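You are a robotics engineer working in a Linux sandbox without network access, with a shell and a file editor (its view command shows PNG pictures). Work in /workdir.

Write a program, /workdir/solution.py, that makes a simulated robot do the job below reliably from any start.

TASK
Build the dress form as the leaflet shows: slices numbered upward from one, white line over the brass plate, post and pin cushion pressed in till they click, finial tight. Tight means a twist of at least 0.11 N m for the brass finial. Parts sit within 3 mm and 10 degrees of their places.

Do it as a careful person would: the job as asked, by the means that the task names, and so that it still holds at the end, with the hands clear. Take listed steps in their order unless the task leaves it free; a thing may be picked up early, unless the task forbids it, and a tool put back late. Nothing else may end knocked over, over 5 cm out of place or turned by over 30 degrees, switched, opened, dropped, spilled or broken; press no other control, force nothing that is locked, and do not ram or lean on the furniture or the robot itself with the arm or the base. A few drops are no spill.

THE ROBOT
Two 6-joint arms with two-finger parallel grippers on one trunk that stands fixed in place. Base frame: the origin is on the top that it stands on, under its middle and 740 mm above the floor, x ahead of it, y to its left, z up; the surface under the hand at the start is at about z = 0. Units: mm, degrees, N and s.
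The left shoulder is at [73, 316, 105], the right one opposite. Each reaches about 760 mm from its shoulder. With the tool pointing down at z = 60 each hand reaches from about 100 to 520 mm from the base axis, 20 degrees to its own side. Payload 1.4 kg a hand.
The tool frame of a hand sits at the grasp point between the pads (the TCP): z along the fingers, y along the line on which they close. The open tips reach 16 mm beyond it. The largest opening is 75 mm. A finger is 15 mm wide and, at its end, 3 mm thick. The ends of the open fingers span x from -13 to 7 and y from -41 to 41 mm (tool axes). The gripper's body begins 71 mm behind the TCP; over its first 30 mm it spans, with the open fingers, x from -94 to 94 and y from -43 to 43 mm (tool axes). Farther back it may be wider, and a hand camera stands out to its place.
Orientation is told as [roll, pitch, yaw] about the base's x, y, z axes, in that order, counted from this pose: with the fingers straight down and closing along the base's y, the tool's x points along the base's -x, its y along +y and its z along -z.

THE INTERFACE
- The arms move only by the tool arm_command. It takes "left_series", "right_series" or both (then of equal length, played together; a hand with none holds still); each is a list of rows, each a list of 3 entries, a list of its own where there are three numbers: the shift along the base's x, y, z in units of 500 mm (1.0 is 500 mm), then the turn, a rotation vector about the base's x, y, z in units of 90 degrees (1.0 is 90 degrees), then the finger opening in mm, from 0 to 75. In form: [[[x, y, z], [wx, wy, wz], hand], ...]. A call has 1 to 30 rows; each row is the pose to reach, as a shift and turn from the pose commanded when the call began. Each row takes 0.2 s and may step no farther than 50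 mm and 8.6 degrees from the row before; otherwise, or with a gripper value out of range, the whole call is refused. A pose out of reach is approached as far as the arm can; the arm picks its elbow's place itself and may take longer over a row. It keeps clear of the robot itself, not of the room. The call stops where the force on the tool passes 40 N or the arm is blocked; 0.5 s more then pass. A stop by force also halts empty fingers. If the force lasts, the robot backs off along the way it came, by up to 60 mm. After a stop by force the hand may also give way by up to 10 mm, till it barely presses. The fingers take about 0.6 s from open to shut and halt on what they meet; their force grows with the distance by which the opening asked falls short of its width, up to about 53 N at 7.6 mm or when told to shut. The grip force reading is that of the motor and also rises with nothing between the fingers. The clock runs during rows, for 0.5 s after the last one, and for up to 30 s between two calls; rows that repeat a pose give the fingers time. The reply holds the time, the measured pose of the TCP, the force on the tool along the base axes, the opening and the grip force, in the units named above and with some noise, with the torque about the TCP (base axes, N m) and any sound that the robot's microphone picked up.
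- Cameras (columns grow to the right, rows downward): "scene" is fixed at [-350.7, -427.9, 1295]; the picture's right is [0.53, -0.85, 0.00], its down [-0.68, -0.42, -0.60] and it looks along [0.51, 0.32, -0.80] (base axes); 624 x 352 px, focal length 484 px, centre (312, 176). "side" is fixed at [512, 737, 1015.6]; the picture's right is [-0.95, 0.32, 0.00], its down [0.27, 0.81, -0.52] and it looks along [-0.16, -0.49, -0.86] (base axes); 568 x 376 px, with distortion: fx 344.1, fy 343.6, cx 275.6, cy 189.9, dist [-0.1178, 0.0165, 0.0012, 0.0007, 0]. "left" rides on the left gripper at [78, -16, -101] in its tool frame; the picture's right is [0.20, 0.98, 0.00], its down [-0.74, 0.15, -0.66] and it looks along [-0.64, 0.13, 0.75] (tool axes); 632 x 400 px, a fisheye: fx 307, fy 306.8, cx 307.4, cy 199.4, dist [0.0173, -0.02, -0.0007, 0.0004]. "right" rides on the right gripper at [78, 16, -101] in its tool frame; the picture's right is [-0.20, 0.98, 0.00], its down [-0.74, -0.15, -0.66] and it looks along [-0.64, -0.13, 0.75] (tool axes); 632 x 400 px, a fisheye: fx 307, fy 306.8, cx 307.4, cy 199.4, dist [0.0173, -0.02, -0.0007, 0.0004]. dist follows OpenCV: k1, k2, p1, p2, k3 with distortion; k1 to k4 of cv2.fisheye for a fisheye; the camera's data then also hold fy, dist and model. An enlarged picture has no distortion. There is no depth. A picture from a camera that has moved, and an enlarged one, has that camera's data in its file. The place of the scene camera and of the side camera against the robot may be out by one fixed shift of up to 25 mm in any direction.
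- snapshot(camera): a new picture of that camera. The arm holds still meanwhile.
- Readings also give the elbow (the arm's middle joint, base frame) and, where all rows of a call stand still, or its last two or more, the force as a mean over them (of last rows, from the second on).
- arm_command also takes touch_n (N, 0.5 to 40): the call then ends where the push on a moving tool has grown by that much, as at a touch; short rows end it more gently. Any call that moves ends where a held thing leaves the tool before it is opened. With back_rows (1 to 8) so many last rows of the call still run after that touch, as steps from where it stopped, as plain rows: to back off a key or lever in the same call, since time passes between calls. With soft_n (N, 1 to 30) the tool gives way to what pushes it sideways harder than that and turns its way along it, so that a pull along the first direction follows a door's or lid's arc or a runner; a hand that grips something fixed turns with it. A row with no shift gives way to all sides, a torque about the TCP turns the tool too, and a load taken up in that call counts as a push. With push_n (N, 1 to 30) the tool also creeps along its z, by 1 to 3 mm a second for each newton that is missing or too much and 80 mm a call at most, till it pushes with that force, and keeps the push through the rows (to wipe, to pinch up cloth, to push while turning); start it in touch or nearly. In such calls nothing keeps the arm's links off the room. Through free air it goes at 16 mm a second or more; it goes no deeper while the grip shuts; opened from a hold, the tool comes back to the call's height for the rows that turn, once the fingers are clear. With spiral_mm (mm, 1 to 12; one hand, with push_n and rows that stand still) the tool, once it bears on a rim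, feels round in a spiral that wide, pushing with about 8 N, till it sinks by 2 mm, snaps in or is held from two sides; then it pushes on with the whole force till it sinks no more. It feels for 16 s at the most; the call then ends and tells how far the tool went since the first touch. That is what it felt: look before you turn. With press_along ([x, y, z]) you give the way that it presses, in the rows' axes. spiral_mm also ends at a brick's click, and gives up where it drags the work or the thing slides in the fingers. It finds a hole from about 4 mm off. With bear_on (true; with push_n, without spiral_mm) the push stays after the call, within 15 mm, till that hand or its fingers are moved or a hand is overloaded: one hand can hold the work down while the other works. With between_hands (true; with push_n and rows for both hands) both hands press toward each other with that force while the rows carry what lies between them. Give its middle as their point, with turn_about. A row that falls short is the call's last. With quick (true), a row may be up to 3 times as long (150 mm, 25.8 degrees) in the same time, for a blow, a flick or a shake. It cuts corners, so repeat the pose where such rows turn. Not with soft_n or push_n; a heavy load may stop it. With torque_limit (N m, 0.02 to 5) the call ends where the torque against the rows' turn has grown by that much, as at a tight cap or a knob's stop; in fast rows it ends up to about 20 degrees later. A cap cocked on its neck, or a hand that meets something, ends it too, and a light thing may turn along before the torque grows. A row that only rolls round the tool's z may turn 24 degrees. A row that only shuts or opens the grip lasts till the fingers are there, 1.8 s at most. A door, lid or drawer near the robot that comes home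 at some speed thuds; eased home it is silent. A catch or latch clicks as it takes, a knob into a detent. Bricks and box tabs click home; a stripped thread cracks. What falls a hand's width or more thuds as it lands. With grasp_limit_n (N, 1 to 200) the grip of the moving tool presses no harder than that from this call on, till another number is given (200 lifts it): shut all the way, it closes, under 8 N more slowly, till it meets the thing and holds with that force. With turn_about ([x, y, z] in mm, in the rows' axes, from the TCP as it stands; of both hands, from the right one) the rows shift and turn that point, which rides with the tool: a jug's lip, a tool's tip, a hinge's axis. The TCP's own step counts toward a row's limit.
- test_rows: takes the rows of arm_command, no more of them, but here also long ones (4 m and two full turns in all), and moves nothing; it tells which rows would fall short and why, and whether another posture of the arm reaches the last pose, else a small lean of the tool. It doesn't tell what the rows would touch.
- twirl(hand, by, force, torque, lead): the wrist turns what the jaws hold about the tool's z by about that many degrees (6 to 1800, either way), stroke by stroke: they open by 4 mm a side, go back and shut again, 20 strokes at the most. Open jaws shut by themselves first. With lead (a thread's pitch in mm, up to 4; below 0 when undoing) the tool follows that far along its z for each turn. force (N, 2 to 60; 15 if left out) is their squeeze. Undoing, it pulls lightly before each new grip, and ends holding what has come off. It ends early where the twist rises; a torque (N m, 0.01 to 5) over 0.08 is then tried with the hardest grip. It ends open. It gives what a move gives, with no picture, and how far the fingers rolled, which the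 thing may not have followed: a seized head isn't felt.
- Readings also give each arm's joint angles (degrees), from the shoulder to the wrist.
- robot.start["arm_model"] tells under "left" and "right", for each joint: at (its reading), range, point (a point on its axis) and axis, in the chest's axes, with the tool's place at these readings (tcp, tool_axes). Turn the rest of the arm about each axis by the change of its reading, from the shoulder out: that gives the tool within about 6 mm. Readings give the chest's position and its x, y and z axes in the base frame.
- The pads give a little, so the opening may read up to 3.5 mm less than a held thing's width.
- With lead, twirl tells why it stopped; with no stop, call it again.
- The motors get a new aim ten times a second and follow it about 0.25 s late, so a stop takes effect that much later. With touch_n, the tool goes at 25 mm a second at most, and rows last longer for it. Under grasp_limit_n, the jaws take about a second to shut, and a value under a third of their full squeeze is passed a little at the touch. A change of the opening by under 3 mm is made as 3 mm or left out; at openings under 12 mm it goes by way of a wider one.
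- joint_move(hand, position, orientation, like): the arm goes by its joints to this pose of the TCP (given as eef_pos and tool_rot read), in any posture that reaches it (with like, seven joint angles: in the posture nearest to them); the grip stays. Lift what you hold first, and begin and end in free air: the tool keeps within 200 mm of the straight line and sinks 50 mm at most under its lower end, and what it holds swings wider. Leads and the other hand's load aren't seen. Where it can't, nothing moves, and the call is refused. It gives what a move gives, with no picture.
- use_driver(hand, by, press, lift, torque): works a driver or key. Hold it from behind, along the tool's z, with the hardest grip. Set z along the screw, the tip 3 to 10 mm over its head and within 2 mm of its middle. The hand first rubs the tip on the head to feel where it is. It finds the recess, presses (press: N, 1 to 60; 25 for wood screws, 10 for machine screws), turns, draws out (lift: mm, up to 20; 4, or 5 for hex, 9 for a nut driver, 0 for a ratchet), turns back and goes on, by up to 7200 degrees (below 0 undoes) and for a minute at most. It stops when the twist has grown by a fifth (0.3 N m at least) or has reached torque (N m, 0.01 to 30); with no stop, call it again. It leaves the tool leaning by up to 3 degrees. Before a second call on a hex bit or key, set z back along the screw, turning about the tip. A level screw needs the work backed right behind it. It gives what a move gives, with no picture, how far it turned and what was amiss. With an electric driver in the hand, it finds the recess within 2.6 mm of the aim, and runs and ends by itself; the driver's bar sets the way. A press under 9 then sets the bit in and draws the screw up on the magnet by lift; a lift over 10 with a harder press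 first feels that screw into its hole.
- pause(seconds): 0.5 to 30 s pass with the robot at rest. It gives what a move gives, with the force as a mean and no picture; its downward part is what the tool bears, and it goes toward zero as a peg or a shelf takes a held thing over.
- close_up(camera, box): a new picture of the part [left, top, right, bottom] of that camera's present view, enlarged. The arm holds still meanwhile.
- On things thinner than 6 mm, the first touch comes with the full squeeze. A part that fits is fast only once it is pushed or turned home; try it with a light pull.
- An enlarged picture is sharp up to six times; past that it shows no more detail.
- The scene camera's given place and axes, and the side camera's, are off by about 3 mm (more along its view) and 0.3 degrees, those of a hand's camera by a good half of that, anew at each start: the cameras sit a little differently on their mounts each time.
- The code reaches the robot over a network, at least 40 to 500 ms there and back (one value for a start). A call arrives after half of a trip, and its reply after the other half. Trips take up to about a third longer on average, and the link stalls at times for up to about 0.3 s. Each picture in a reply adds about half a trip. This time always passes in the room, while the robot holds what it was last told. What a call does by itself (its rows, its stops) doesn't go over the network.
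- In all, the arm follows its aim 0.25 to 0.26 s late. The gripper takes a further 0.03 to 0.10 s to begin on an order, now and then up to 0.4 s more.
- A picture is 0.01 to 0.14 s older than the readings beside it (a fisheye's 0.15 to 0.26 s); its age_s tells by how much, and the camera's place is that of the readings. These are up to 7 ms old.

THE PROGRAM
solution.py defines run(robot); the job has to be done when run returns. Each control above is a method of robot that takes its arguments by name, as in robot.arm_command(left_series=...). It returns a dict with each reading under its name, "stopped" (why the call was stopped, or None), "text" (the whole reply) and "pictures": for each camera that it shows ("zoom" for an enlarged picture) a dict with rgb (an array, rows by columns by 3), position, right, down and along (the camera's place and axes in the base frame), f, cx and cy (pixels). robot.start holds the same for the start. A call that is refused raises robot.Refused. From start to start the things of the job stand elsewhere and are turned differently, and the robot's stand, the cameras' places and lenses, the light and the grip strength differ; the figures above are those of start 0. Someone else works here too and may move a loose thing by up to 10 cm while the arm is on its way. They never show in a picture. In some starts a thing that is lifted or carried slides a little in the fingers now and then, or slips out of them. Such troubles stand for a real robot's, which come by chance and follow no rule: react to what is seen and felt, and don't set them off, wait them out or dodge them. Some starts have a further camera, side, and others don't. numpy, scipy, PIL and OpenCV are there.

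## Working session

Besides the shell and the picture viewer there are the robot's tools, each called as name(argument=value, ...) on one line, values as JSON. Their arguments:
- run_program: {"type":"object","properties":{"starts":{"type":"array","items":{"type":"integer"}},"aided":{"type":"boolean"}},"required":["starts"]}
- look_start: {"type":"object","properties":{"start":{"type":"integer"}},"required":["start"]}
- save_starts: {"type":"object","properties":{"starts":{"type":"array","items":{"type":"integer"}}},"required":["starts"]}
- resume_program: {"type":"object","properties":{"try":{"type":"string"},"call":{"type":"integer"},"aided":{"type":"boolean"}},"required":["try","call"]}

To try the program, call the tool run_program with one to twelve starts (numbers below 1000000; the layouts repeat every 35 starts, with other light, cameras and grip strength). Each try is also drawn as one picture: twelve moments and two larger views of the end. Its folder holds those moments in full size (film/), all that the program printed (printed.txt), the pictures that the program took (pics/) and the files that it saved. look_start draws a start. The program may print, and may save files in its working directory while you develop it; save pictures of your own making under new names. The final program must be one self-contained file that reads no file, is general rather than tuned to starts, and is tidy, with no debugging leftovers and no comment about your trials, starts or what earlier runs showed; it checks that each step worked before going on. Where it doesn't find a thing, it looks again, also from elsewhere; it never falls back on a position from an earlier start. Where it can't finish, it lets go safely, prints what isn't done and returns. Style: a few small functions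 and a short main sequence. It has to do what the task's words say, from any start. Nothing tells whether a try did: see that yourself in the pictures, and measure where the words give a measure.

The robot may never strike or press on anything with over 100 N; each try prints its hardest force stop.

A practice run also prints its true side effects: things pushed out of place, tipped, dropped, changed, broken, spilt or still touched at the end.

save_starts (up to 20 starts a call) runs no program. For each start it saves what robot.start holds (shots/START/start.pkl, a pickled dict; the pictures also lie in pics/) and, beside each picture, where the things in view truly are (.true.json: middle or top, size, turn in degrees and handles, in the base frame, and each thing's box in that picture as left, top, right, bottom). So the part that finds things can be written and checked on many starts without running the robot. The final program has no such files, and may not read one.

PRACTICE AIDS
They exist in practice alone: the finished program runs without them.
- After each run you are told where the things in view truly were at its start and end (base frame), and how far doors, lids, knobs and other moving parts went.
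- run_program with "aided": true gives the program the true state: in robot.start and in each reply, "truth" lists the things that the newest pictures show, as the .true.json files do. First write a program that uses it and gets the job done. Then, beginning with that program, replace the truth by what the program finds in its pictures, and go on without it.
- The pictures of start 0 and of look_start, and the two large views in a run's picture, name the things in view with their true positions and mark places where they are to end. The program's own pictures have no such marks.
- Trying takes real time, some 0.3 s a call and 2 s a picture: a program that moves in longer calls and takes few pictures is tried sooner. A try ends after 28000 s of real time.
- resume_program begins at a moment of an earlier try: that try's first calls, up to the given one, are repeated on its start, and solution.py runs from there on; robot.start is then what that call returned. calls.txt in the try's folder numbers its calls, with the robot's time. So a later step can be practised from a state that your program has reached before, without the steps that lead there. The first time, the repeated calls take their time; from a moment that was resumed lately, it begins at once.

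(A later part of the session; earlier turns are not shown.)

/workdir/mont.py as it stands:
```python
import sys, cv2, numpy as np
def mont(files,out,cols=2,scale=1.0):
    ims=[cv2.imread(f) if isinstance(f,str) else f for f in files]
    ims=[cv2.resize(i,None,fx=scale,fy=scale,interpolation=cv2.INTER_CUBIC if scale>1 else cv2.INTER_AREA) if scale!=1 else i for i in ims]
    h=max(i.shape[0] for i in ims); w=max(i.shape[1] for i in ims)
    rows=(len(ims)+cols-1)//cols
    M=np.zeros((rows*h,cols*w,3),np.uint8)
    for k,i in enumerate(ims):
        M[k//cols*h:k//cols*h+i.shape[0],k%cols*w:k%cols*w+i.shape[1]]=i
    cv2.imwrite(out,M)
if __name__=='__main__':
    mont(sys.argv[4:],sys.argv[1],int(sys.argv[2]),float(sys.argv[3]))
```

```bash
cd /workdir; cat runs/003_start2/printed.txt | cut -c1-400 | head -78; ls runs/003_start2/pics | head -40; python3 mont.py v/a.png 2 1.4 runs/003_start2/pics/*_zoom.png
```

```text
/workdir/runs/003_start2 True ['Refused', '__class__', '__copy__', '__deepcopy__', '__delattr__', '__dict__', '__dir__', '__doc__', '__eq__', '__firstlineno__', '__format__', '__ge__', '__getattr__', '__getattribute__', '__getstate__', '__gt__', '__hash__', '__init__', '__init_subclass__', '__le__', '__lt__', '__module__', '__ne__', '__new__', '__reduce__', '__reduce_ex__', '__repr__', '__setattr_
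move [0, 0, 0] [0, 0, 0] real 0.66 1.1 [396.1, 296.4, 117.0] [-0.2, 1.0, 0.0] [0.4, -0.1, -0.4] None []
t: 1.1
left_eef_pos: [396.1, 296.4, 117.0]
left_tool_rot: [-0.2, 1.0, 0.0]
left_wrist_force: [0.4, -0.1, -0.4]
left_mean force: [0.23, 0.21, 0.07]
left_wrist_torque: [-0.02, 0.0, -0.02]
left_finger_gap: 75.0
left_gripper_force: 0.0
left_joint angles: [0.4, 25.2, 0.0, 75.8, 80.0, 89.8, 0.4]
left_elbow: [191.9, 299.0, 344.1]
right_eef_pos: [396.4, -296.1, 121.5]
right_tool_rot: [0.3, 1.5, 0.0]
right_wrist_force: [0.2, 0.1, 0.4]
right_mean force: [0.09, -0.05, 0.02]
right_wrist_torque: [-0.02, 0.0, 0.0]
right_finger_gap: 75.0
right_gripper_force: 0.1
right_joint angles: [0.5, 25.8, 0.0, 73.9, 81.8, 89.7, 0.5]
right_elbow: [195.0, -299.1, 343.1]
left joints allow a turn about the tool's z of: [120.0, -120.0]
chest position: [0.0, -0.0, 105.0]
chest axes: [[1.0, 0.0, 0.0], [0.0, 1.0, 0.0], [0.0, 0.0, 1.0]]
move [-50, 150, 30] [0, 0, 0] real 1.25 3.0 [345.7, 446.7, 146.6] [0.0, 0.9, 0.2] [-0.5, -0.4, -1.0] None []
zoom 0.68 2.71 times; it has an f, cx and cy of its own
zoom 0.77 4.07 times; it has an f, cx and cy of its own
move [0, 0, 0] [0, 0, 45] real 1.62 6.0 [347.0, 446.9, 146.0] [-0.1, 1.0, 44.7] [-1.1, -0.7, -0.5] None []
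zoom 0.7 2.71 times; it has an f, cx and cy of its own
zoom 0.53 4.07 times; it has an f, cx and cy of its own
move [0, 0, 0] [0, 0, 45] real 1.62 9.2 [347.0, 445.7, 145.7] [0.1, 1.2, 89.5] [0.8, 2.1, 1.0] None []
zoom 0.48 2.71 times; it has an f, cx and cy of its own
zoom 0.54 4.07 times; it has an f, cx and cy of its own
move [0, 0, 0] [0, 0, -130] real 2.78 14.2 [346.7, 446.5, 145.8] [-0.4, 1.0, -39.6] [2.5, 1.3, 0.6] None []
zoom 0.59 2.71 times; it has an f, cx and cy of its own
zoom 0.55 4.07 times; it has an f, cx and cy of its own
move [1, 0, 0] [0, 0, 0] real 0.69 15.9 [346.6, 446.2, 145.3] [-0.5, 1.1, -39.7] [1.9, -0.1, 0.8] None []
move [1, 0, 0] [0, 0, 0] real 0.62 16.9 [346.9, 445.5, 145.5] [-0.5, 1.1, -39.8] [-0.5, -0.2, 0.4] None []
move [1, 0, 0] [0, 0, 0] real 0.61 17.8 [347.1, 445.4, 145.6] [-0.4, 1.1, -39.8] [-0.7, -0.5, 0.1] None []
move [1, 0, 0] [0, 0, 0] real 0.63 18.7 [349.0, 446.2, 146.0] [-0.3, 0.9, -39.7] [-1.7, -0.1, -1.4] None []
move [1, 0, 0] [0, 0, 0] real 0.61 19.7 [349.9, 445.8, 146.1] [-0.2, 0.9, -39.9] [-1.5, 0.3, -0.4] None []
move [1, 0, 0] [0, 0, 0] real 0.73 20.6 [351.1, 446.3, 146.2] [-0.2, 0.9, -39.9] [-0.8, -0.2, 1.0] None []
move [-1, 0, 0] [0, 0, 0] real 0.58 21.6 [351.1, 446.5, 146.2] [-0.2, 0.9, -39.9] [0.0, -0.4, -0.5] None []
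move [-1, 0, 0] [0, 0, 0] real 0.6 22.5 [350.8, 446.8, 146.3] [-0.2, 0.8, -39.8] [-0.1, 0.3, 1.2] None []
move [-1, 0, 0] [0, 0, 0] real 0.58 23.5 [350.5, 447.0, 146.1] [-0.2, 0.9, -39.8] [0.2, 0.2, -0.1] None []
move [-1, 0, 0] [0, 0, 0] real 0.59 24.4 [349.0, 446.4, 145.9] [-0.3, 1.0, -39.8] [1.2, -0.2, 0.3] None []
move [-1, 0, 0] [0, 0, 0] real 0.6 25.4 [348.2, 446.2, 145.8] [-0.4, 1.0, -39.8] [1.2, -0.2, 1.0] None []
move [-1, 0, 0] [0, 0, 0] real 0.7 26.3 [346.8, 446.1, 146.2] [-0.4, 1.0, -39.8] [2.6, 0.7, 1.4] None []
move [-1, 0, 0] [0, 0, 0] real 0.58 27.2 [345.1, 446.1, 146.5] [-0.5, 1.0, -39.8] [2.1, 0.2, 1.5] None []
move [-1, 0, 0] [0, 0, 0] real 0.56 28.2 [344.6, 446.0, 146.3] [-0.5, 1.0, -39.8] [0.8, -0.4, 0.0] None []
move [-1, 0, 0] [0, 0, 0] real 0.57 29.1 [343.1, 446.1, 146.6] [-0.5, 1.0, -39.8] [1.0, -0.3, 0.6] None []
move [-1, 0, 0] [0, 0, 0] real 0.57 30.1 [342.2, 445.7, 146.9] [-0.5, 1.1, -39.8] [0.2, 0.5, 0.5] None []
move [0, 1, 0] [0, 0, 0] real 0.59 31.0 [341.4, 446.8, 145.7] [-0.6, 1.1, -39.8] [0.8, 0.2, 0.8] None []
move [0, 1, 0] [0, 0, 0] real 0.66 31.9 [341.4, 447.0, 145.6] [-0.6, 1.1, -39.8] [0.2, -0.5, -0.4] None []
move [0, 1, 0] [0, 0, 0] real 0.58 32.9 [341.1, 447.8, 145.6] [-0.6, 1.1, -39.8] [0.2, -0.2, -0.4] None []
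move [0, 1, 0] [0, 0, 0] real 0.59 33.8 [340.8, 448.9, 145.5] [-0.6, 1.1, -39.8] [-0.8, -0.8, -0.5] None []
move [0, 1, 0] [0, 0, 0] real 0.59 34.8 [341.0, 450.3, 146.6] [-0.4, 1.0, -39.9] [0.1, 0.1, 0.2] None []
move [0, 1, 0] [0, 0, 0] real 0.6 35.7 [341.5, 450.7, 147.3] [-0.3, 0.9, -39.9] [-0.8, -0.2, -0.3] None []
move [0, -1, 0] [0, 0, 0] real 0.58 36.7 [342.0, 450.5, 147.2] [-0.2, 0.9, -39.9] [-0.2, 0.1, 1.1] None []
move [0, -1, 0] [0, 0, 0] real 0.76 37.6 [342.4, 450.2, 147.4] [-0.2, 0.9, -40.0] [1.2, 1.0, 1.1] None []
move [0, -1, 0] [0, 0, 0] real 0.63 38.5 [342.4, 449.4, 147.1] [-0.3, 0.9, -40.1] [-2.2, -0.4, -0.9] None []
move [0, -1, 0] [0, 0, 0] real 0.63 39.5 [342.1, 449.9, 146.8] [-0.2, 0.9, -39.9] [2.1, 0.0, -0.1] None []
move [0, -1, 0] [0, 0, 0] real 0.62 40.4 [342.5, 448.6, 146.9] [-0.2, 0.9, -40.0] [-0.1, 0.2, 0.6] None []
move [0, -1, 0] [0, 0, 0] real 0.59 41.4 [341.9, 447.9, 146.4] [-0.4, 1.0, -40.0] [0.5, 0.7, 0.9] None []
move [0, -1, 0] [0, 0, 0] real 0.56 42.3 [342.3, 447.0, 146.3] [-0.4, 1.0, -40.0] [0.4, -0.3, 0.4] None []
move [0, -1, 0] [0, 0, 0] real 0.69 43.3 [342.4, 446.6, 146.3] [-0.4, 1.0, -40.0] [0.1, 0.7, -0.5] None []
move [0, -1, 0] [0, 0, 0] real 0.56 44.2 [342.9, 445.1, 146.4] [-0.4, 1.0, -40.0] [0.4, 0.1, -0.4] None []
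move [0, -1, 0] [0, 0, 0] real 0.56 45.2 [342.4, 444.3, 146.5] [-0.4, 1.0, -40.0] [0.5, 0.8, 0.2] None []
move [0, 0, -2] [0, 0, 0] real 0.56 46.1 [342.2, 443.9, 144.8] [-0.5, 1.0, -40.0] [0.5, 0.0, 0.6] None []
move [0, 0, -2] [0, 0, 0] real 0.56 47.0 [341.9, 443.6, 142.1] [-0.5, 1.1, -40.0] [0.2, -0.3, 0.3] None []
move [0, 0, -2] [0, 0, 0] real 0.58 48.0 [341.6, 443.8, 140.5] [-0.6, 1.1, -39.9] [0.9, 0.4, 0.3] None []
move [0, 0, -2] [0, 0, 0] real 0.75 48.9 [342.1, 444.1, 138.1] [-0.5, 1.0, -39.9] [1.7, -0.1, 1.0] None []
move [0, 0, -2] [0, 0, 0] real 0.6 49.9 [342.1, 444.2, 136.6] [-0.5, 1.1, -39.9] [1.3, 0.3, 1.4] None []
move [0, 0, -2] [0, 0, 0] real 0.6 50.8 [341.5, 443.2, 135.0] [-0.5, 1.1, -39.9] [0.3, -0.7, 0.0] None []
move [0, 0, -2] [0, 0, 0] real 0.6 51.8 [342.1, 443.4, 132.9] [-0.5, 1.0, -39.9] [0.5, 1.1, 0.4] None []
move [0, 0, -2] [0, 0, 0] real 0.6 52.7 [342.1, 443.3, 130.7] [-0.5, 1.0, -39.9] [0.2, 0.5, 0.7] None []
move [0, 0, 2] [0, 0, 0] real 0.59 53.6 [341.4, 443.4, 130.9] [-0.6, 1.1, -39.9] [-1.4, -0.5, -0.7] None []
move [0, 0, 2] [0, 0, 0] real 0.7 54.6 [341.7, 442.9, 132.7] [-0.6, 1.1, -39.9] [-0.6, -1.1, -0.4] None []
000_left.json
000_left.png
000_right.json
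000_right.png
000_scene.json
000_scene.png
000_side.json
000_side.png
003_zoom.json
003_zoom.png
004_zoom.json
004_zoom.png
007_zoom.json
007_zoom.png
008_zoom.json
008_zoom.png
010_zoom.json
010_zoom.png
011_zoom.json
011_zoom.png
014_zoom.json
014_zoom.png
015_zoom.json
015_zoom.png
```

View /workdir/v/a.png

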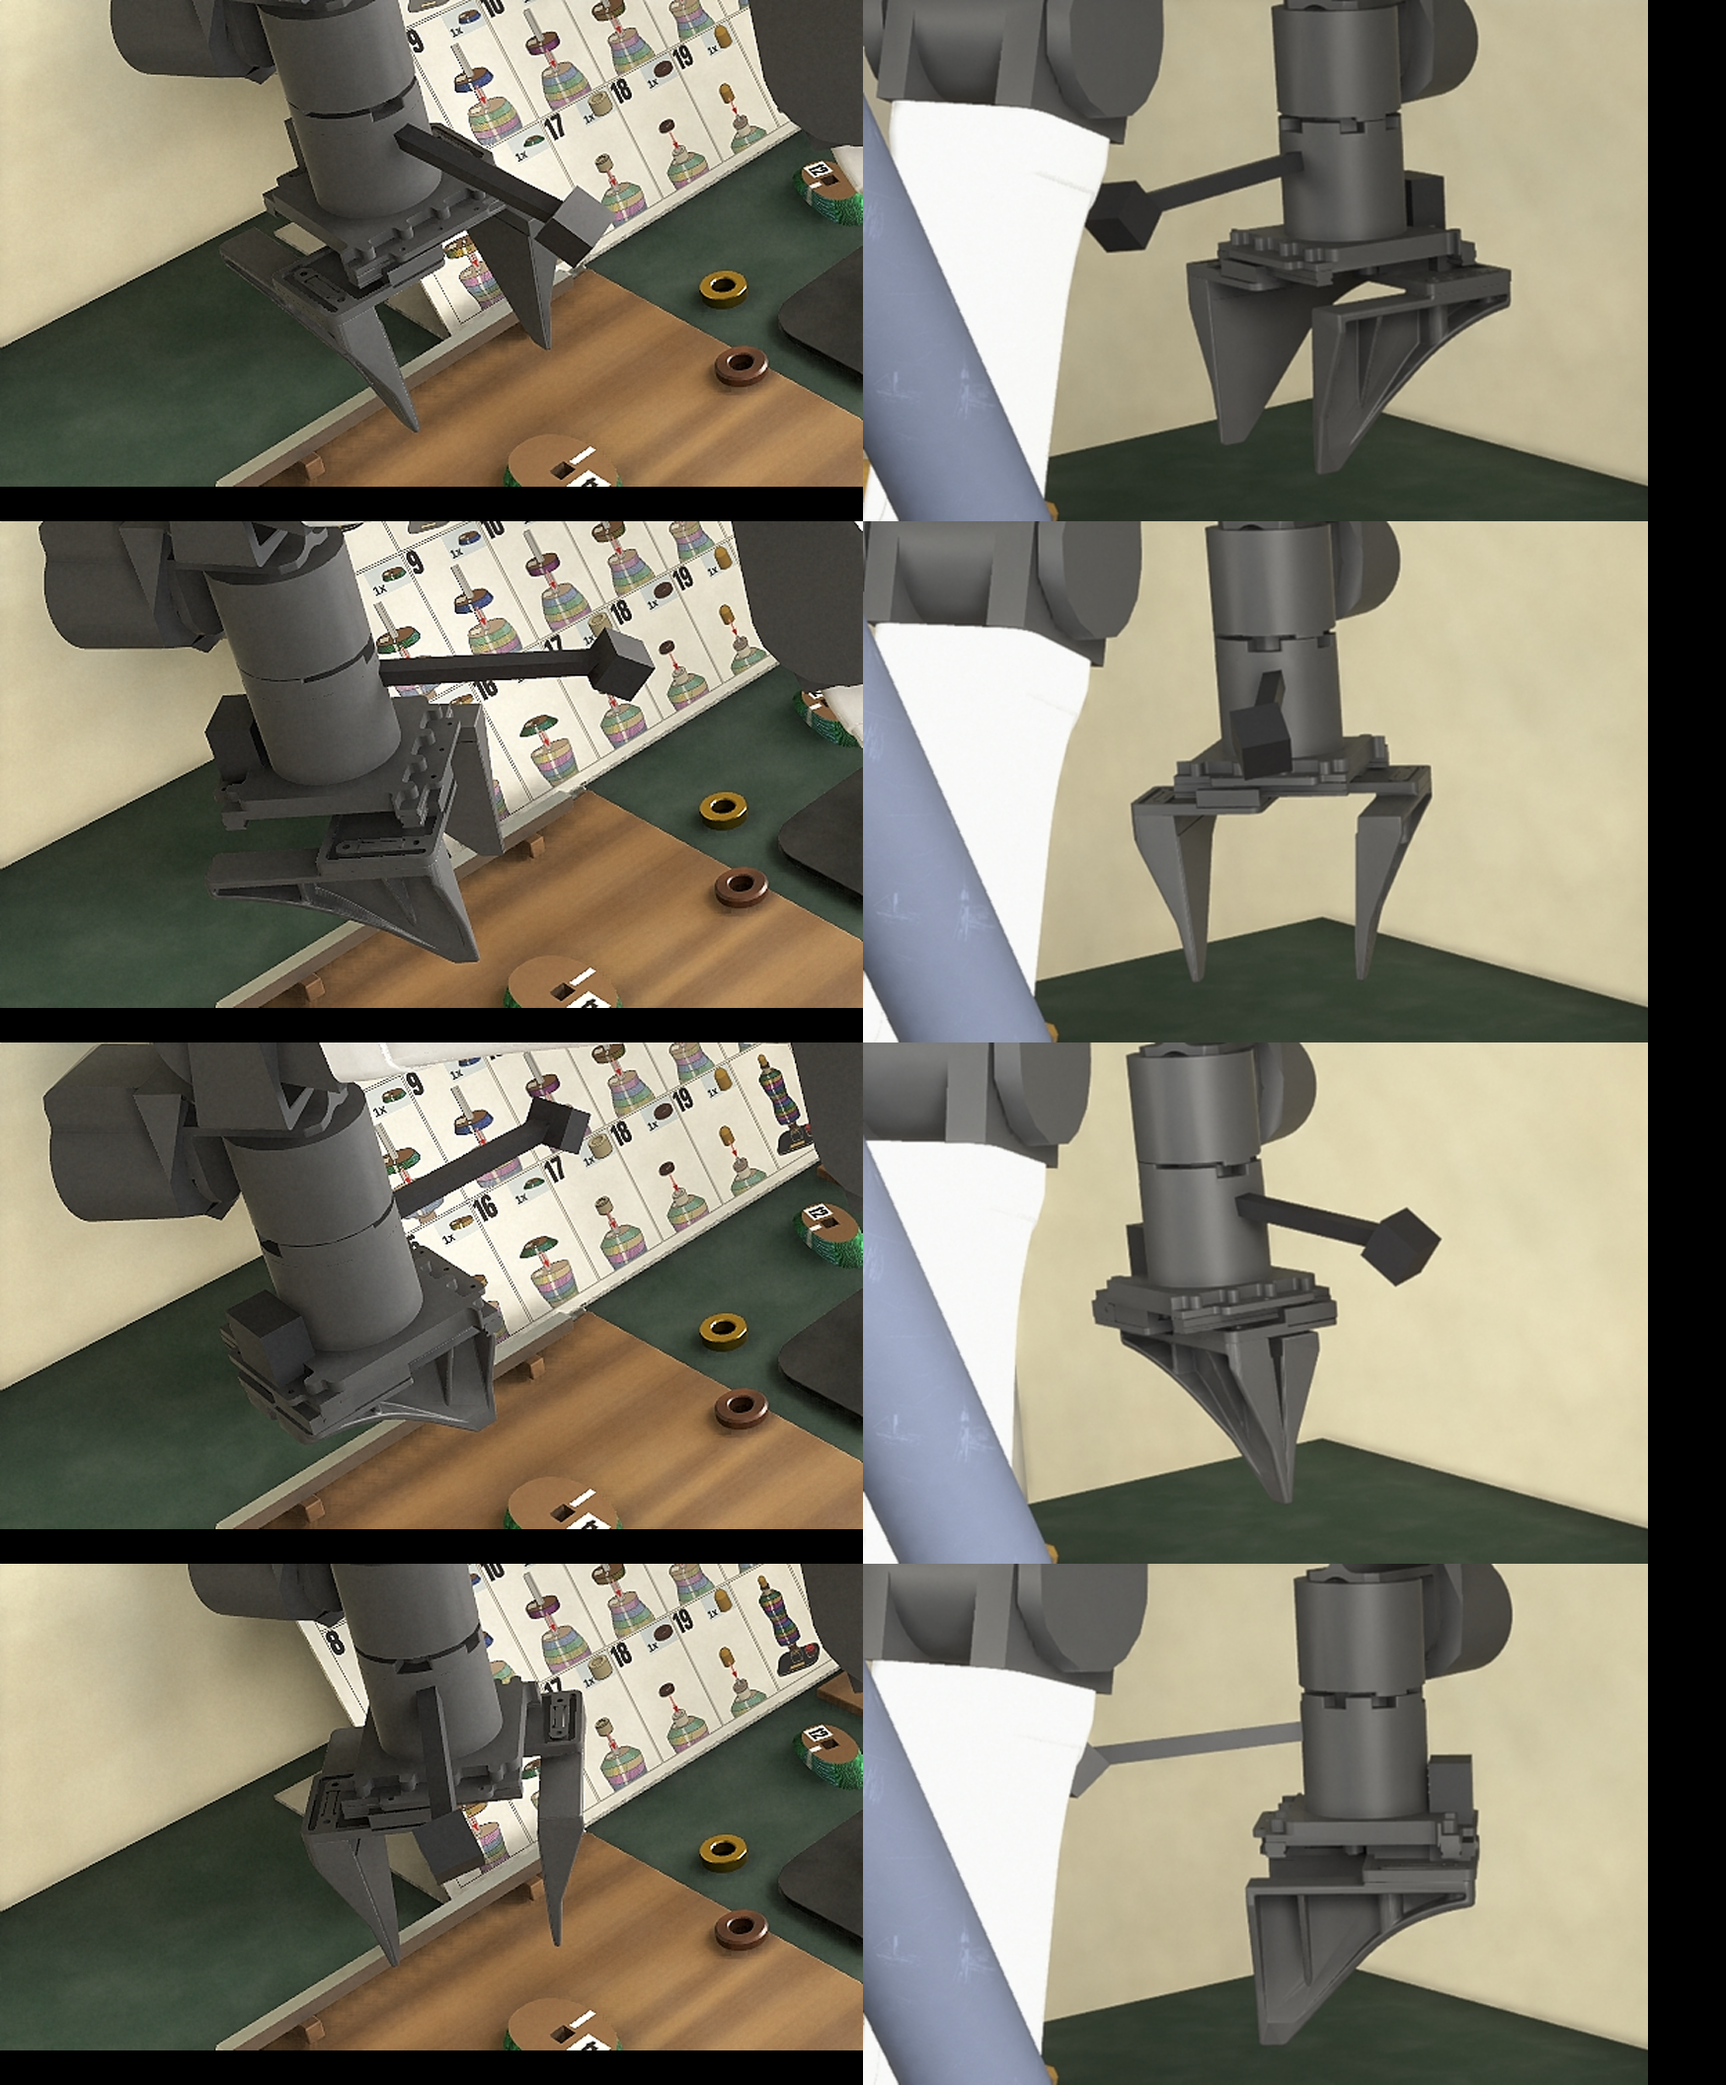

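```bash
cd /workdir
cat > kin.py <<'EOF'
import numpy as np
from scipy.spatial.transform import Rotation as Rot
DOWN = np.diag([-1.0, 1.0, -1.0])
def rot(v): return Rot.from_rotvec(np.asarray(v,float),degrees=True).as_matrix()
def rotvec(R): return Rot.from_matrix(R).as_rotvec(degrees=True)
def frame(R=np.eye(3),p=(0,0,0)):
    T=np.eye(4); T[:3,:3]=R; T[:3,3]=p; return T
def read_pose(r,h):
    return frame(Rot.from_euler('xyz',r[h+'_tool_rot'],degrees=True).as_matrix()@DOWN, r[h+'_eef_pos'])
def read_q(r,h): return np.delete(np.array(r[h+'_joint angles'],float),2)
def tool(p,az,tilt=0,spin=0):
    return frame(rot([0,0,az])@rot([0,-tilt,0])@rot([0,0,spin])@DOWN,p)
class Kin:
    def __init__(s,start,h):
        m=start['arm_model'][h]; k=[0,1,3,4,5,6]
        s.q0=np.array(m['at'])[k]; s.lim=np.array(m['range'])[k]
        s.pt=np.array(m['point'])[k]+start['chest position']; s.ax=np.array(m['axis'])[k]
        s.ax/=np.linalg.norm(s.ax,axis=1)[:,None]
        s.T0=frame(Rot.from_matrix(np.array(m['tool_axes']).T).as_matrix(),np.array(m['tcp'])+start['chest position'])
    def links(s,q):
        T=np.eye(4); out=[]
        for i in range(6):
            R=rot(s.ax[i]*(q[i]-s.q0[i])); T=T@frame(R,s.pt[i]-R@s.pt[i]); out.append(T)
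        return out
    def fk(s,q): return s.links(q)[-1]@s.T0
    def ik(s,T,q):
        q=np.array(q,float)
        for it in range(40):
            L=s.links(q); C=L[-1]@s.T0
            e=np.r_[T[:3,3]-C[:3,3],3*rotvec(T[:3,:3]@C[:3,:3].T)]
            if np.abs(e).max()<.02: return q
            J=np.zeros((6,6))
            for i in range(6):
                a=L[i][:3,:3]@s.ax[i]; p=L[i][:3,:3]@s.pt[i]+L[i][:3,3]
                J[:3,i]=np.cross(a,C[:3,3]-p)*np.pi/180; J[3:,i]=3*a
            d=np.linalg.solve(J.T@J+.01*np.eye(6),J.T@e); d*=min(1,25/np.abs(d).max())
            q=np.clip(q+d,s.lim[:,0],s.lim[:,1])
        return None
class Arm:
    def __init__(s,robot,h):
        s.robot=robot; s.h=h; s.r=robot.start; s.gap=75
        s.kin=Kin(robot.start,h) if 'arm_model' in robot.start else None
    @property
    def T(s): return read_pose(s.r,s.h)
    @property
    def q(s): return read_q(s.r,s.h)
    def play(s,poses,gap=None,**kw):
        if gap is not None: s.gap=gap
        A=s.T
        while poses:
            part,poses=poses[:18],poses[18:]
            rows=[[((P[:3,3]-A[:3,3])/500).tolist(),(rotvec(P[:3,:3]@A[:3,:3].T)/90).tolist(),s.gap] for P in part]
            s.r=s.robot.arm_command(**{s.h+'_series':rows},**kw); A=part[-1]
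            if s.r['stopped']: print('STOP',s.r['stopped']); break
        return s.r
    def line(s,T,step=25,**kw):
        A=s.T; d=T[:3,3]-A[:3,3]; w=rotvec(T[:3,:3]@A[:3,:3].T)
        n=int(max(np.linalg.norm(d)/step,np.linalg.norm(w)/7))+1
        return s.play([frame(rot(w*k/n)@A[:3,:3],A[:3,3]+d*k/n) for k in range(1,n+1)],**kw)
    def joints(s,q,**kw):
        q0=s.q; n=2
        while True:
            P=[s.kin.fk(q0+(q-q0)*k/n) for k in range(n+1)]
            if all(np.linalg.norm(b[:3,3]-a[:3,3])<40 and np.linalg.norm(rotvec(b[:3,:3]@a[:3,:3].T))<7 for a,b in zip(P,P[1:])): break
            n+=1
        return s.play(P[1:],**kw)
    def shift(s,d,**kw): return s.line(frame(p=d)@s.T,**kw)
    def grip(s,g,**kw): return s.play([s.T]*2,gap=g,**kw)
EOF
cat > solution.py <<'EOF'
import sys; sys.path.insert(0,'/workdir')
from kin import *
def proj(c,p):
    d=np.array(p,float)-c['position']; x,y,z=d@np.array(c['right']),d@np.array(c['down']),d@np.array(c['along'])
    return c['f']*x/z+c['cx'],c['f']*y/z+c['cy']
def zoom(robot,cam,p,s):
    u,v=proj(robot.start['pictures'][cam],p)
    r=robot.close_up(camera=cam,box=[int(u-s*1.5),int(v-s),int(u+s*1.5),int(v+s)])
    print([t for t in r.get('truth',[]) if 'slice' not in t['name']])
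def run(robot):
    L=Arm(robot,'left')
    for p in [(325,140,10),(495,394,20),(470,-220,20),(250,420,20)]: zoom(robot,'scene',p,28)
    L.line(tool([300,140,120],0),gap=0)
    print(L.T[:3,3], L.kin.fk(L.q)[:3,3], rotvec(L.T[:3,:3]@L.kin.fk(L.q)[:3,:3].T))
    robot.snapshot(camera='left')
    L.line(tool([280,140,35],0))
    robot.snapshot(camera='left')
    zoom(robot,'side',(325,140,10),31)
    for k in range(10):
        r=L.shift([4,0,0]); print(r['left_eef_pos'],r['left_wrist_force'])
        if abs(r['left_wrist_force'][0])>20: break
    robot.snapshot(camera='left')
    zoom(robot,'side',(325,140,10),31)
    L.shift([-20,0,0]); L.shift([0,0,80]); L.line(tool([260,140,60],0),gap=75)
    r=robot.snapshot(camera='left'); print(r['truth'])
    robot.close_up(camera='left',box=[200,60,420,200])
    L.shift([0,0,60]); L.line(tool([440,300,70],0))
    robot.snapshot(camera='left')
    robot.close_up(camera='left',box=[200,60,420,200])
EOF
```

```text
(no output)
```

run_program(starts=[0], aided=true)

```text
start 0: the program ran to its end; ended at 21 s after 30 calls; force stops 0; side effects: none; picture: runs/004_start0/film.png
truly, at the start (base frame, mm): brass collar middle [584.0, 397.0, 5.0], turned -152.0 degrees; turned stem middle [600.0, -292.0, 15.0], turned 14.0 degrees; blue body slice middle [243.0, -68.0, 15.0], turned 54.0 degrees; pink body slice middle [332.0, 273.0, 15.0], turned -9.0 degrees; yellow body slice middle [367.0, -18.0, 15.0], turned 0.0 degrees; green body slice middle [367.0, 396.0, 15.0], turned 0.0 degrees; blue body slice middle [433.0, 593.0, 7.0], turned -63.0 degrees; pink body slice middle [508.0, -137.0, 15.0], turned 161.0 degrees; yellow body slice middle [136.0, 63.0, 7.0], turned 14.0 degrees; green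 body slice middle [367.0, 495.0, 15.0], turned 180.0 degrees; blue body slice middle [367.0, -120.0, 15.0], turned 0.0 degrees; pink body slice middle [142.0, 191.0, 7.0], turned -175.0 degrees; yellow body slice middle [262.0, -210.0, 15.0], turned 180.0 degrees; green body slice middle [463.0, 122.0, 7.0], turned 22.0 degrees; linen neck middle [324.0, -270.0, 14.0], turned 30.0 degrees; neck ring middle [457.0, 344.0, 12.0], turned -170.0 degrees
truly, at the end (base frame, mm): brass collar middle [584.0, 397.0, 5.0], turned -152.0 degrees; turned stem middle [600.0, -292.0, 15.0], turned 14.0 degrees; blue body slice middle [243.0, -68.0, 15.0], turned 54.0 degrees; pink body slice middle [332.0, 273.0, 15.0], turned -9.0 degrees; yellow body slice middle [367.0, -18.0, 15.0], turned 0.0 degrees; green body slice middle [367.0, 396.0, 15.0], turned 0.0 degrees; blue body slice middle [433.0, 593.0, 7.0], turned -63.0 degrees; pink body slice middle [508.0, -137.0, 15.0], turned 161.0 degrees; yellow body slice middle [136.0, 63.0, 7.0], turned 14.0 degrees; green body slice middle [367.0, 495.0, 15.0], turned 180.0 degrees; blue body slice middle [367.0, -120.0, 15.0], turned 0.0 degrees; pink body slice middle [142.0, 191.0, 7.0], turned -175.0 degrees; yellow body slice middle [262.0, -210.0, 15.0], turned 180.0 degrees; green body slice middle [463.0, 122.0, 7.0], turned 22.0 degrees; linen neck middle [324.0, -270.0, 14.0], turned 30.0 degrees; neck ring middle [457.0, 344.0, 12.0], turned -170.0 degrees
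linen neck', 'centre': [324.0, -270.0, 14.0], 'size': [28.0, 27.0, 18.0], 'yaw': 30.0, 'tilt': 23, 'foot_top_z': [-2.0, 29.0]}, {'name': 'neck ring', 'centre': [457.0, 344.0, 12.0], 'size': [32.0, 30.0, 8.0], 'yaw': -170.0, 'tilt': 0, 'foot_top_z': [8.0, 16.0]}]
[{'name': 'brass collar', 'centre': [584.0, 397.0, 5.0], 'size': [30.0, 29.0, 9.0], 'yaw': -152.0, 'tilt': 0, 'foot_top_z': [0.0, 9.0]}, {'name': 'turned stem', 'centre': [600.0, -292.0, 15.0], 'size': [44.0, 42.0, 30.0], 'yaw': 14.0, 'tilt': 0, 'foot_top_z': [0.0, 30.0]}, {'name': 'blue body slice', 'centre': [243.0, -68.0, 15.0], 'size': [84.0, 54.0, 13.0], 'yaw': 54.0, 'tilt': 0, 'foot_top_z': [8.0, 21.0]}, {'name': 'pink body slice', 'centre': [332.0, 273.0, 15.0], 'size': [84.0, 54.0, 13.0], 'yaw': -9.0, 'tilt': 0, 'foot_top_z': [8.0, 21.0]}, {'name': 'yellow body slice', 'centre': [367.0, -18.0, 15.0], 'size': [84.0, 54.0, 13.0], 'yaw': 0.0, 'tilt': 0, 'foot_top_z': [8.0, 21.0]}, {'name': 'green body slice', 'centre': [367.0, 396.0, 15.0], 'size': [79.0, 51.0, 13.0], 'yaw': 0.0, 'tilt': 0, 'foot_top_z': [8.0, 21.0]}, {'name': 'blue body slice', 'centre': [433.0, 593.0, 7.0], 'size': [70.0, 45.0, 13.0], 'yaw': -63.0, 'tilt': 0, 'foot_top_z': [0.0, 13.0]}, {'name': 'pink body slice', 'centre': [508.0, -137.0, 15.0], 'size': [61.0, 41.0, 13.0], 'yaw': 161.0, 'tilt': 0, 'foot_top_z': [8.0, 21.0]}, {'name': 'yellow body slice', 'centre': [136.0, 63.0, 7.0], 'size': [66.0, 46.0, 13.0], 'yaw': 14.0, 'tilt': 0, 'foot_top_z': [0.0, 13.0]}, {'name': 'green body slice', 'centre': [367.0, 495.0, 15.0], 'size': [72.0, 54.0, 13.0], 'yaw': 180.0, 'tilt': 0, 'foot_top_z': [8.0, 21.0]}, {'name': 'blue body slice', 'centre': [367.0, -120.0, 15.0], 'size': [76.0, 55.0, 13.0], 'yaw': 0.0, 'tilt': 0, 'foot_top_z': [8.0, 21.0]},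 {'name': 'pink body slice', 'centre': [142.0, 191.0, 7.0], 'size': [82.0, 53.0, 13.0], 'yaw': -175.0, 'tilt': 0, 'foot_top_z': [0.0, 13.0]}, {'name': 'yellow body slice', 'centre': [262.0, -210.0, 15.0], 'size': [84.0, 46.0, 13.0], 'yaw': 180.0, 'tilt': 0, 'foot_top_z': [8.0, 21.0]}, {'name': 'green body slice', 'centre': [463.0, 122.0, 7.0], 'size': [84.0, 37.0, 13.0], 'yaw': 22.0, 'tilt': 0, 'foot_top_z': [0.0, 13.0]}, {'name': 'linen neck', 'centre': [324.0, -270.0, 14.0], 'size': [28.0, 27.0, 18.0], 'yaw': 30.0, 'tilt': 23, 'foot_top_z': [-2.0, 29.0]}, {'name': 'neck ring', 'centre': [457.0, 344.0, 12.0], 'size': [32.0, 30.0, 8.0], 'yaw': -170.0, 'tilt': 0, 'foot_top_z': [8.0, 16.0]}]
```

```bash
cd /workdir; cut -c1-200 runs/004_start0/printed.txt; grep -o "'name': '[a-z ]*'" runs/004_start0/printed.txt | sort | uniq -c; ls runs/004_start0/pics/*.png | tr '\n' ' '; python3 mont.py v/a.png 3 1 $(ls runs/004_start0/pics/*.png | tail -11)
```

```text
[{'name': 'brass collar', 'centre': [584.0, 397.0, 5.0], 'size': [30.0, 29.0, 9.0], 'yaw': -152.0, 'tilt': 0, 'foot_top_z': [0.0, 9.0]}, {'name': 'turned stem', 'centre': [600.0, -292.0, 15.0], 'size'
[{'name': 'brass collar', 'centre': [584.0, 397.0, 5.0], 'size': [30.0, 29.0, 9.0], 'yaw': -152.0, 'tilt': 0, 'foot_top_z': [0.0, 9.0]}, {'name': 'turned stem', 'centre': [600.0, -292.0, 15.0], 'size'
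[{'name': 'brass collar', 'centre': [584.0, 397.0, 5.0], 'size': [30.0, 29.0, 9.0], 'yaw': -152.0, 'tilt': 0, 'foot_top_z': [0.0, 9.0]}, {'name': 'turned stem', 'centre': [600.0, -292.0, 15.0], 'size'
[{'name': 'brass collar', 'centre': [584.0, 397.0, 5.0], 'size': [30.0, 29.0, 9.0], 'yaw': -152.0, 'tilt': 0, 'foot_top_z': [0.0, 9.0]}, {'name': 'turned stem', 'centre': [600.0, -292.0, 15.0], 'size'
[298.6 139.3 119.6] [298.12376472 139.14957776 119.38311143] [ 0.01591912 -0.03790799  0.00810131]
[{'name': 'brass collar', 'centre': [584.0, 397.0, 5.0], 'size': [30.0, 29.0, 9.0], 'yaw': -152.0, 'tilt': 0, 'foot_top_z': [0.0, 9.0]}, {'name': 'turned stem', 'centre': [600.0, -292.0, 15.0], 'size'
[283.1, 140.8, 35.3] [-1.0, -0.1, -0.6]
[287.2, 139.9, 36.2] [-1.5, 0.4, -0.4]
[291.5, 138.8, 35.8] [-1.2, -0.3, 0.3]
[296.1, 139.1, 35.6] [-1.2, -0.6, -0.2]
[298.0, 139.3, 35.9] [-2.3, -0.5, -0.6]
[298.5, 139.8, 36.3] [-2.7, 0.7, -1.0]
[298.9, 140.0, 36.8] [-3.3, -0.3, -0.6]
[299.0, 140.0, 37.3] [-3.4, -1.5, -0.1]
[299.2, 139.9, 37.6] [-3.1, -0.2, 0.9]
[299.5, 139.7, 38.0] [-4.3, -0.5, 0.5]
[{'name': 'brass collar', 'centre': [584.0, 397.0, 5.0], 'size': [30.0, 29.0, 9.0], 'yaw': -152.0, 'tilt': 0, 'foot_top_z': [0.0, 9.0]}, {'name': 'turned stem', 'centre': [600.0, -292.0, 15.0], 'size'
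[{'name': 'brass collar', 'centre': [584.0, 397.0, 5.0], 'size': [30.0, 29.0, 9.0], 'yaw': -152.0, 'tilt': 0, 'foot_top_z': [0.0, 9.0]}, {'name': 'turned stem', 'centre': [600.0, -292.0, 15.0], 'size'
      3 'name': 'blue body slice'
      7 'name': 'brass collar'
      3 'name': 'green body slice'
      7 'name': 'linen neck'
      7 'name': 'neck ring'
      3 'name': 'pink body slice'
      7 'name': 'turned stem'
      3 'name': 'yellow body slice'
runs/004_start0/pics/000_left.png runs/004_start0/pics/000_right.png runs/004_start0/pics/000_scene.png runs/004_start0/pics/000_side.png runs/004_start0/pics/001_zoom.png runs/004_start0/pics/002_zoom.png runs/004_start0/pics/003_zoom.png runs/004_start0/pics/004_zoom.png runs/004_start0/pics/006_left.png runs/004_start0/pics/009_left.png runs/004_start0/pics/010_zoom.png runs/004_start0/pics/022_left.png runs/004_start0/pics/023_zoom.png runs/004_start0/pics/028_left.png runs/004_start0/pics/029_zoom.png runs/004_start0/pics/032_left.png runs/004_start0/pics/033_zoom.png 
```

View /workdir/v/a.png

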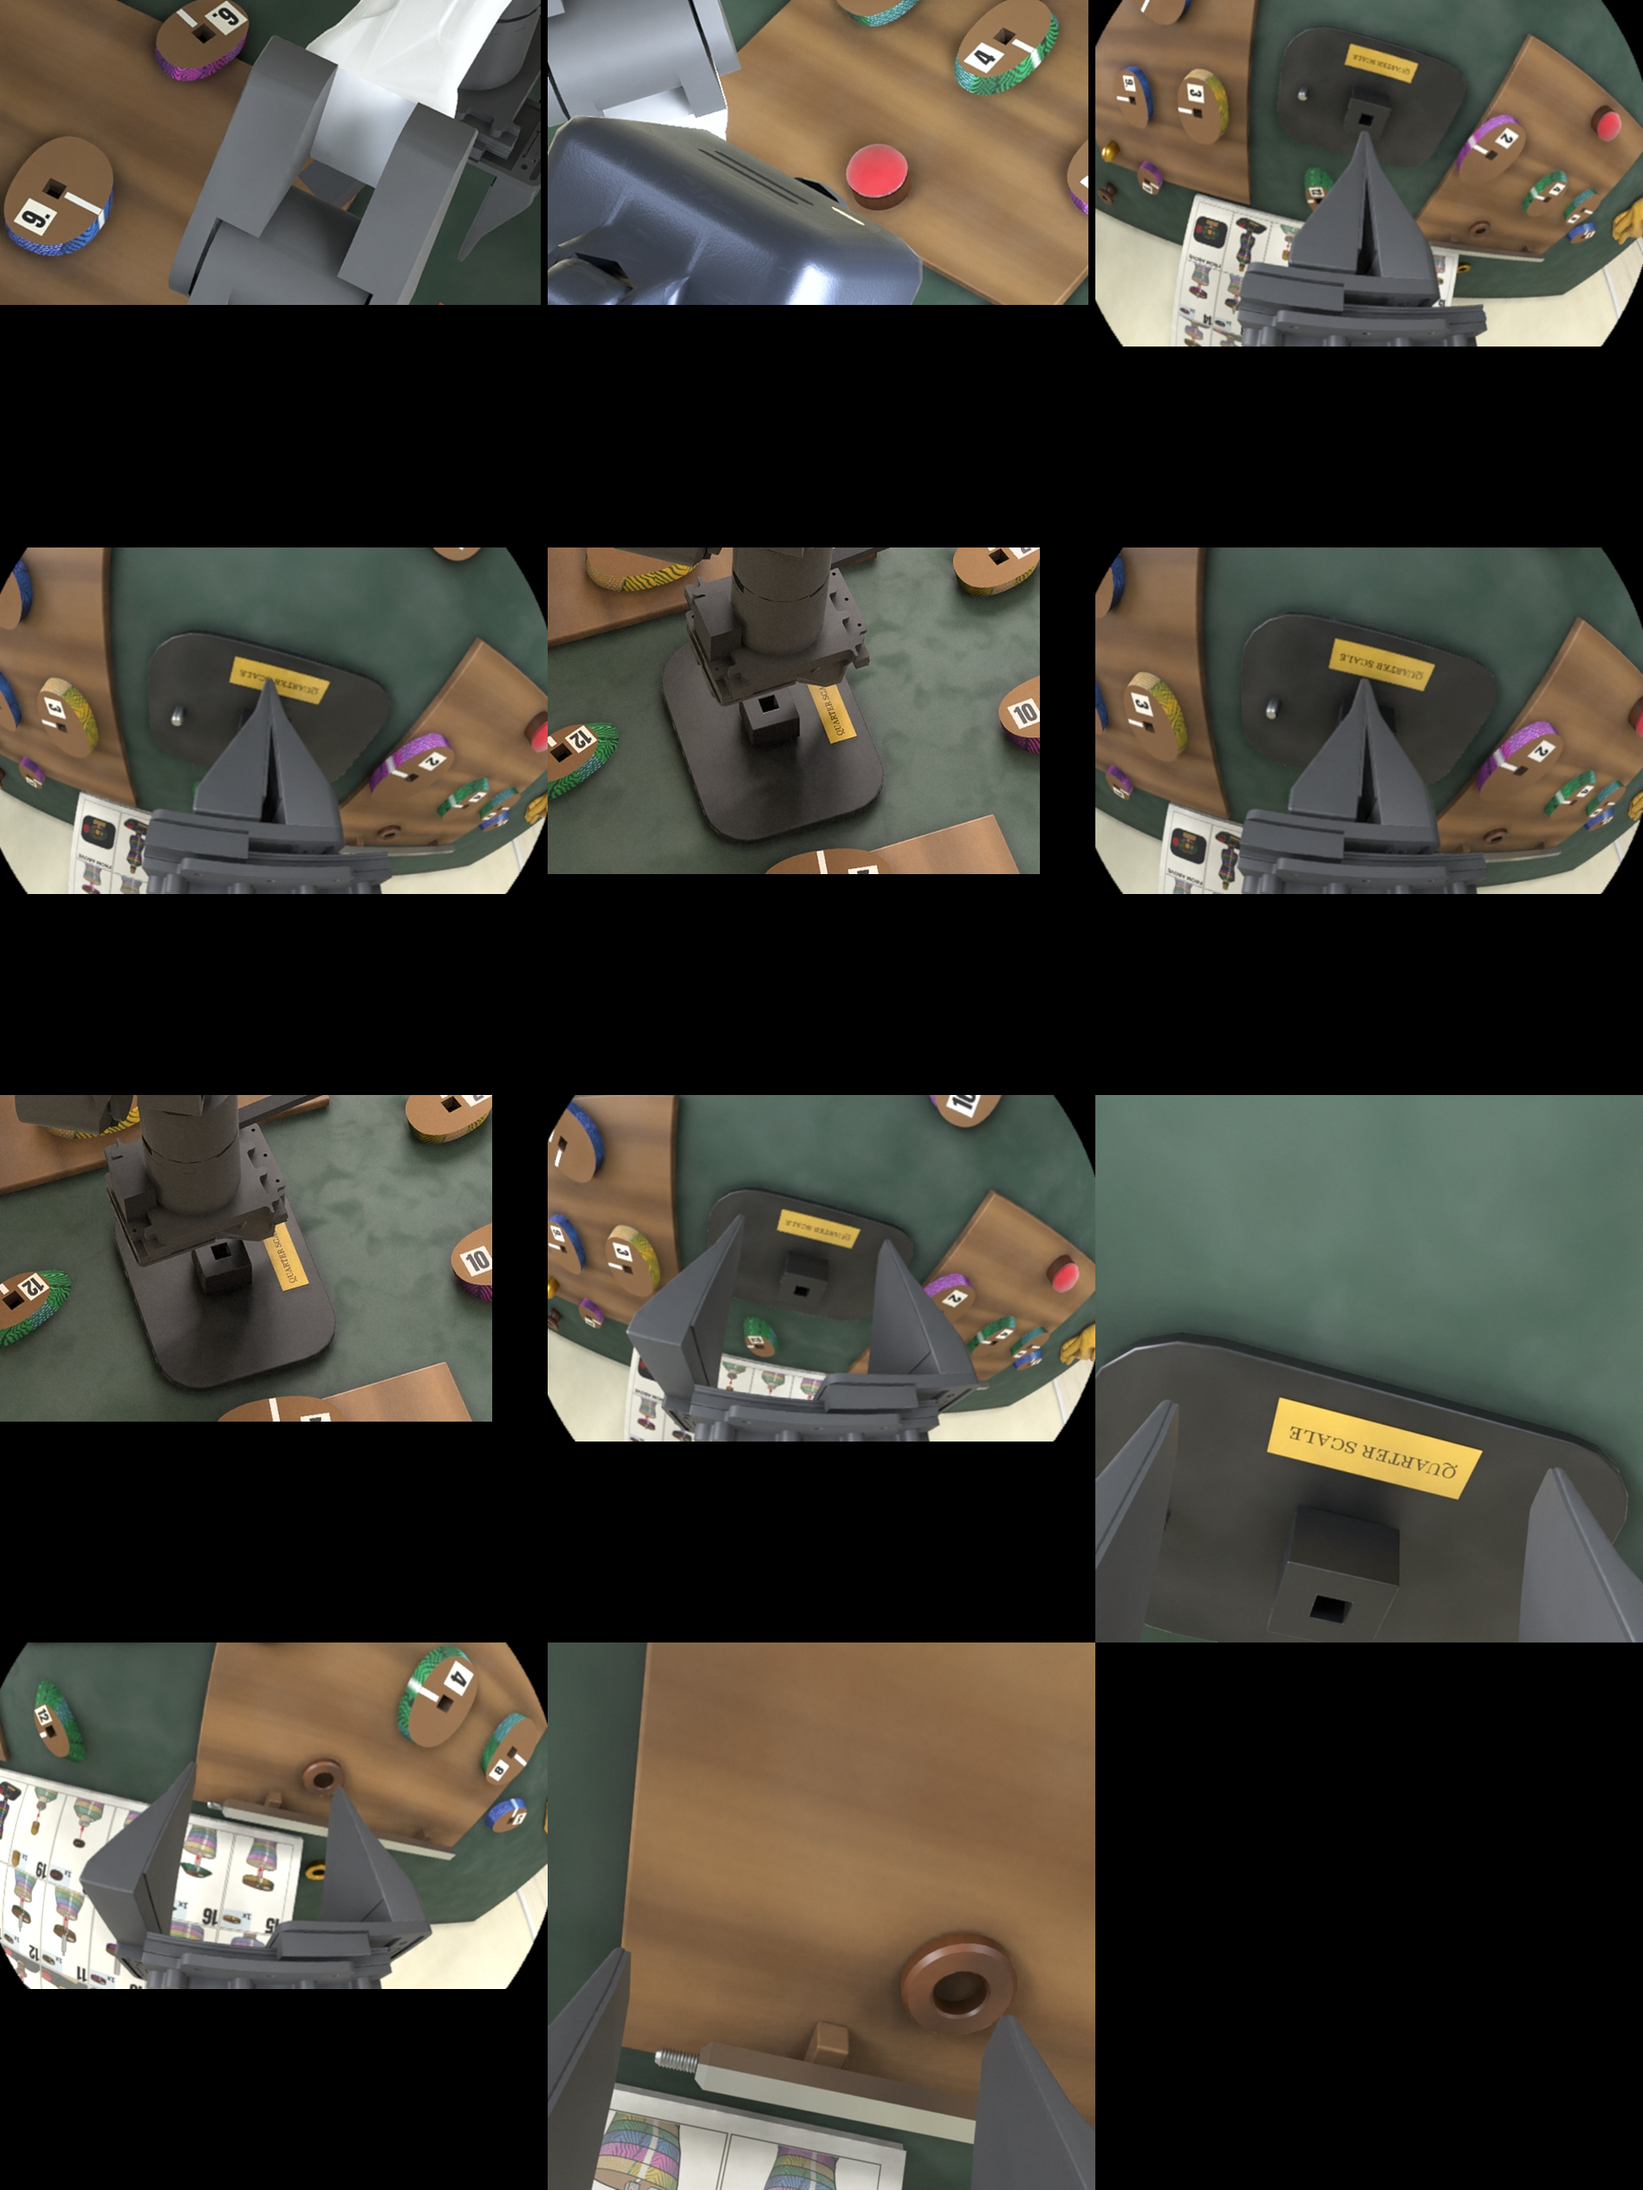

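```bash
cd /workdir; cat > solution.py <<'EOF'
import sys; sys.path.insert(0,'/workdir')
from kin import *
import pickle
def proj(c,p):
    d=np.array(p,float)-c['position']; x,y,z=d@np.array(c['right']),d@np.array(c['down']),d@np.array(c['along'])
    return c['f']*x/z+c['cx'],c['f']*y/z+c['cy']
def zoom(robot,cam,p,s):
    u,v=proj(robot.start['pictures'][cam],p)
    r=robot.close_up(camera=cam,box=[int(u-s*1.5),int(v-s),int(u+s*1.5),int(v+s)])
def show(t,r): print(t,r['t'],r['left_eef_pos'],r['left_tool_rot'],r['left_wrist_force'],r['stopped'])
def run(robot):
    L=Arm(robot,'left')
    log=[]
    rng=np.random.default_rng(0)
    L.line(tool([260,330,130],0))
    n=0
    while n<60:
        az=rng.uniform(-55,45); r=rng.uniform(170,380); tilt=rng.choice([0,0,15,30,45,55]); z=rng.uniform(100,170)+tilt*rng.uniform(0.5,3)
        p=np.array([60+r*np.cos(np.radians(az)),300+r*np.sin(np.radians(az)),z])
        if p[0]>410: continue
        T=tool(p,az+rng.uniform(-40,40),tilt,rng.uniform(-90,90)*(tilt<20))
        q=L.kin.ik(T,L.q)
        if q is None or np.min(np.abs(q[:,None]-L.kin.lim))<3: continue
        P=[L.kin.fk(L.q+(q-L.q)*k/10) for k in range(11)]
        if min(min(A[2,3],(A@[85,-16,-109,1])[2]-20) for A in P)<75 or max(A[0,3] for A in P)>430: continue
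        L.joints(q); n+=1
        robot.pause(seconds=0.5)
        s=robot.snapshot(camera='left'); s.pop('truth',0)
        log.append((dict(L.r),s,T))
    pickle.dump((robot.start,log),open('log.pkl','wb'))
    print(log[-1][1]['text'])
    L.joints(L.kin.ik(tool([280,140,120],0),L.q),gap=0)
    L.line(tool([280,140,33],0))
    zoom(robot,'side',(325,140,10),31)
    show('pre',L.r)
    show('push30',L.shift([30,0,0],step=3))
    show('pause',robot.pause(seconds=2))
    show('push15',L.shift([15,0,0],step=3))
    show('pause',robot.pause(seconds=2))
    zoom(robot,'side',(325,140,10),31)
    show('push30',L.shift([30,0,0],step=3,touch_n=20))
    show('pause',robot.pause(seconds=2))
    zoom(robot,'side',(325,140,10),31)
    show('back',L.shift([-10,0,0],step=3))
    show('back',L.shift([-10,0,0],step=3))
    show('back',L.shift([-10,0,0],step=3))
    L.shift([0,0,60]);L.line(tool([215,110,40],0))
    for tn in (2,4,8):
        show('touch%d'%tn,L.shift([0,0,-45],step=3,touch_n=tn))
        show('pause',robot.pause(seconds=1))
        show('up',L.shift([0,0,20]))
    show('press',L.shift([0,0,-40],step=3))
    show('pause',robot.pause(seconds=2))
    show('up',L.shift([0,0,10]))
    show('up',L.shift([0,0,10]))
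    show('up',L.shift([0,0,60]))
EOF
```

```text
(no output)
```

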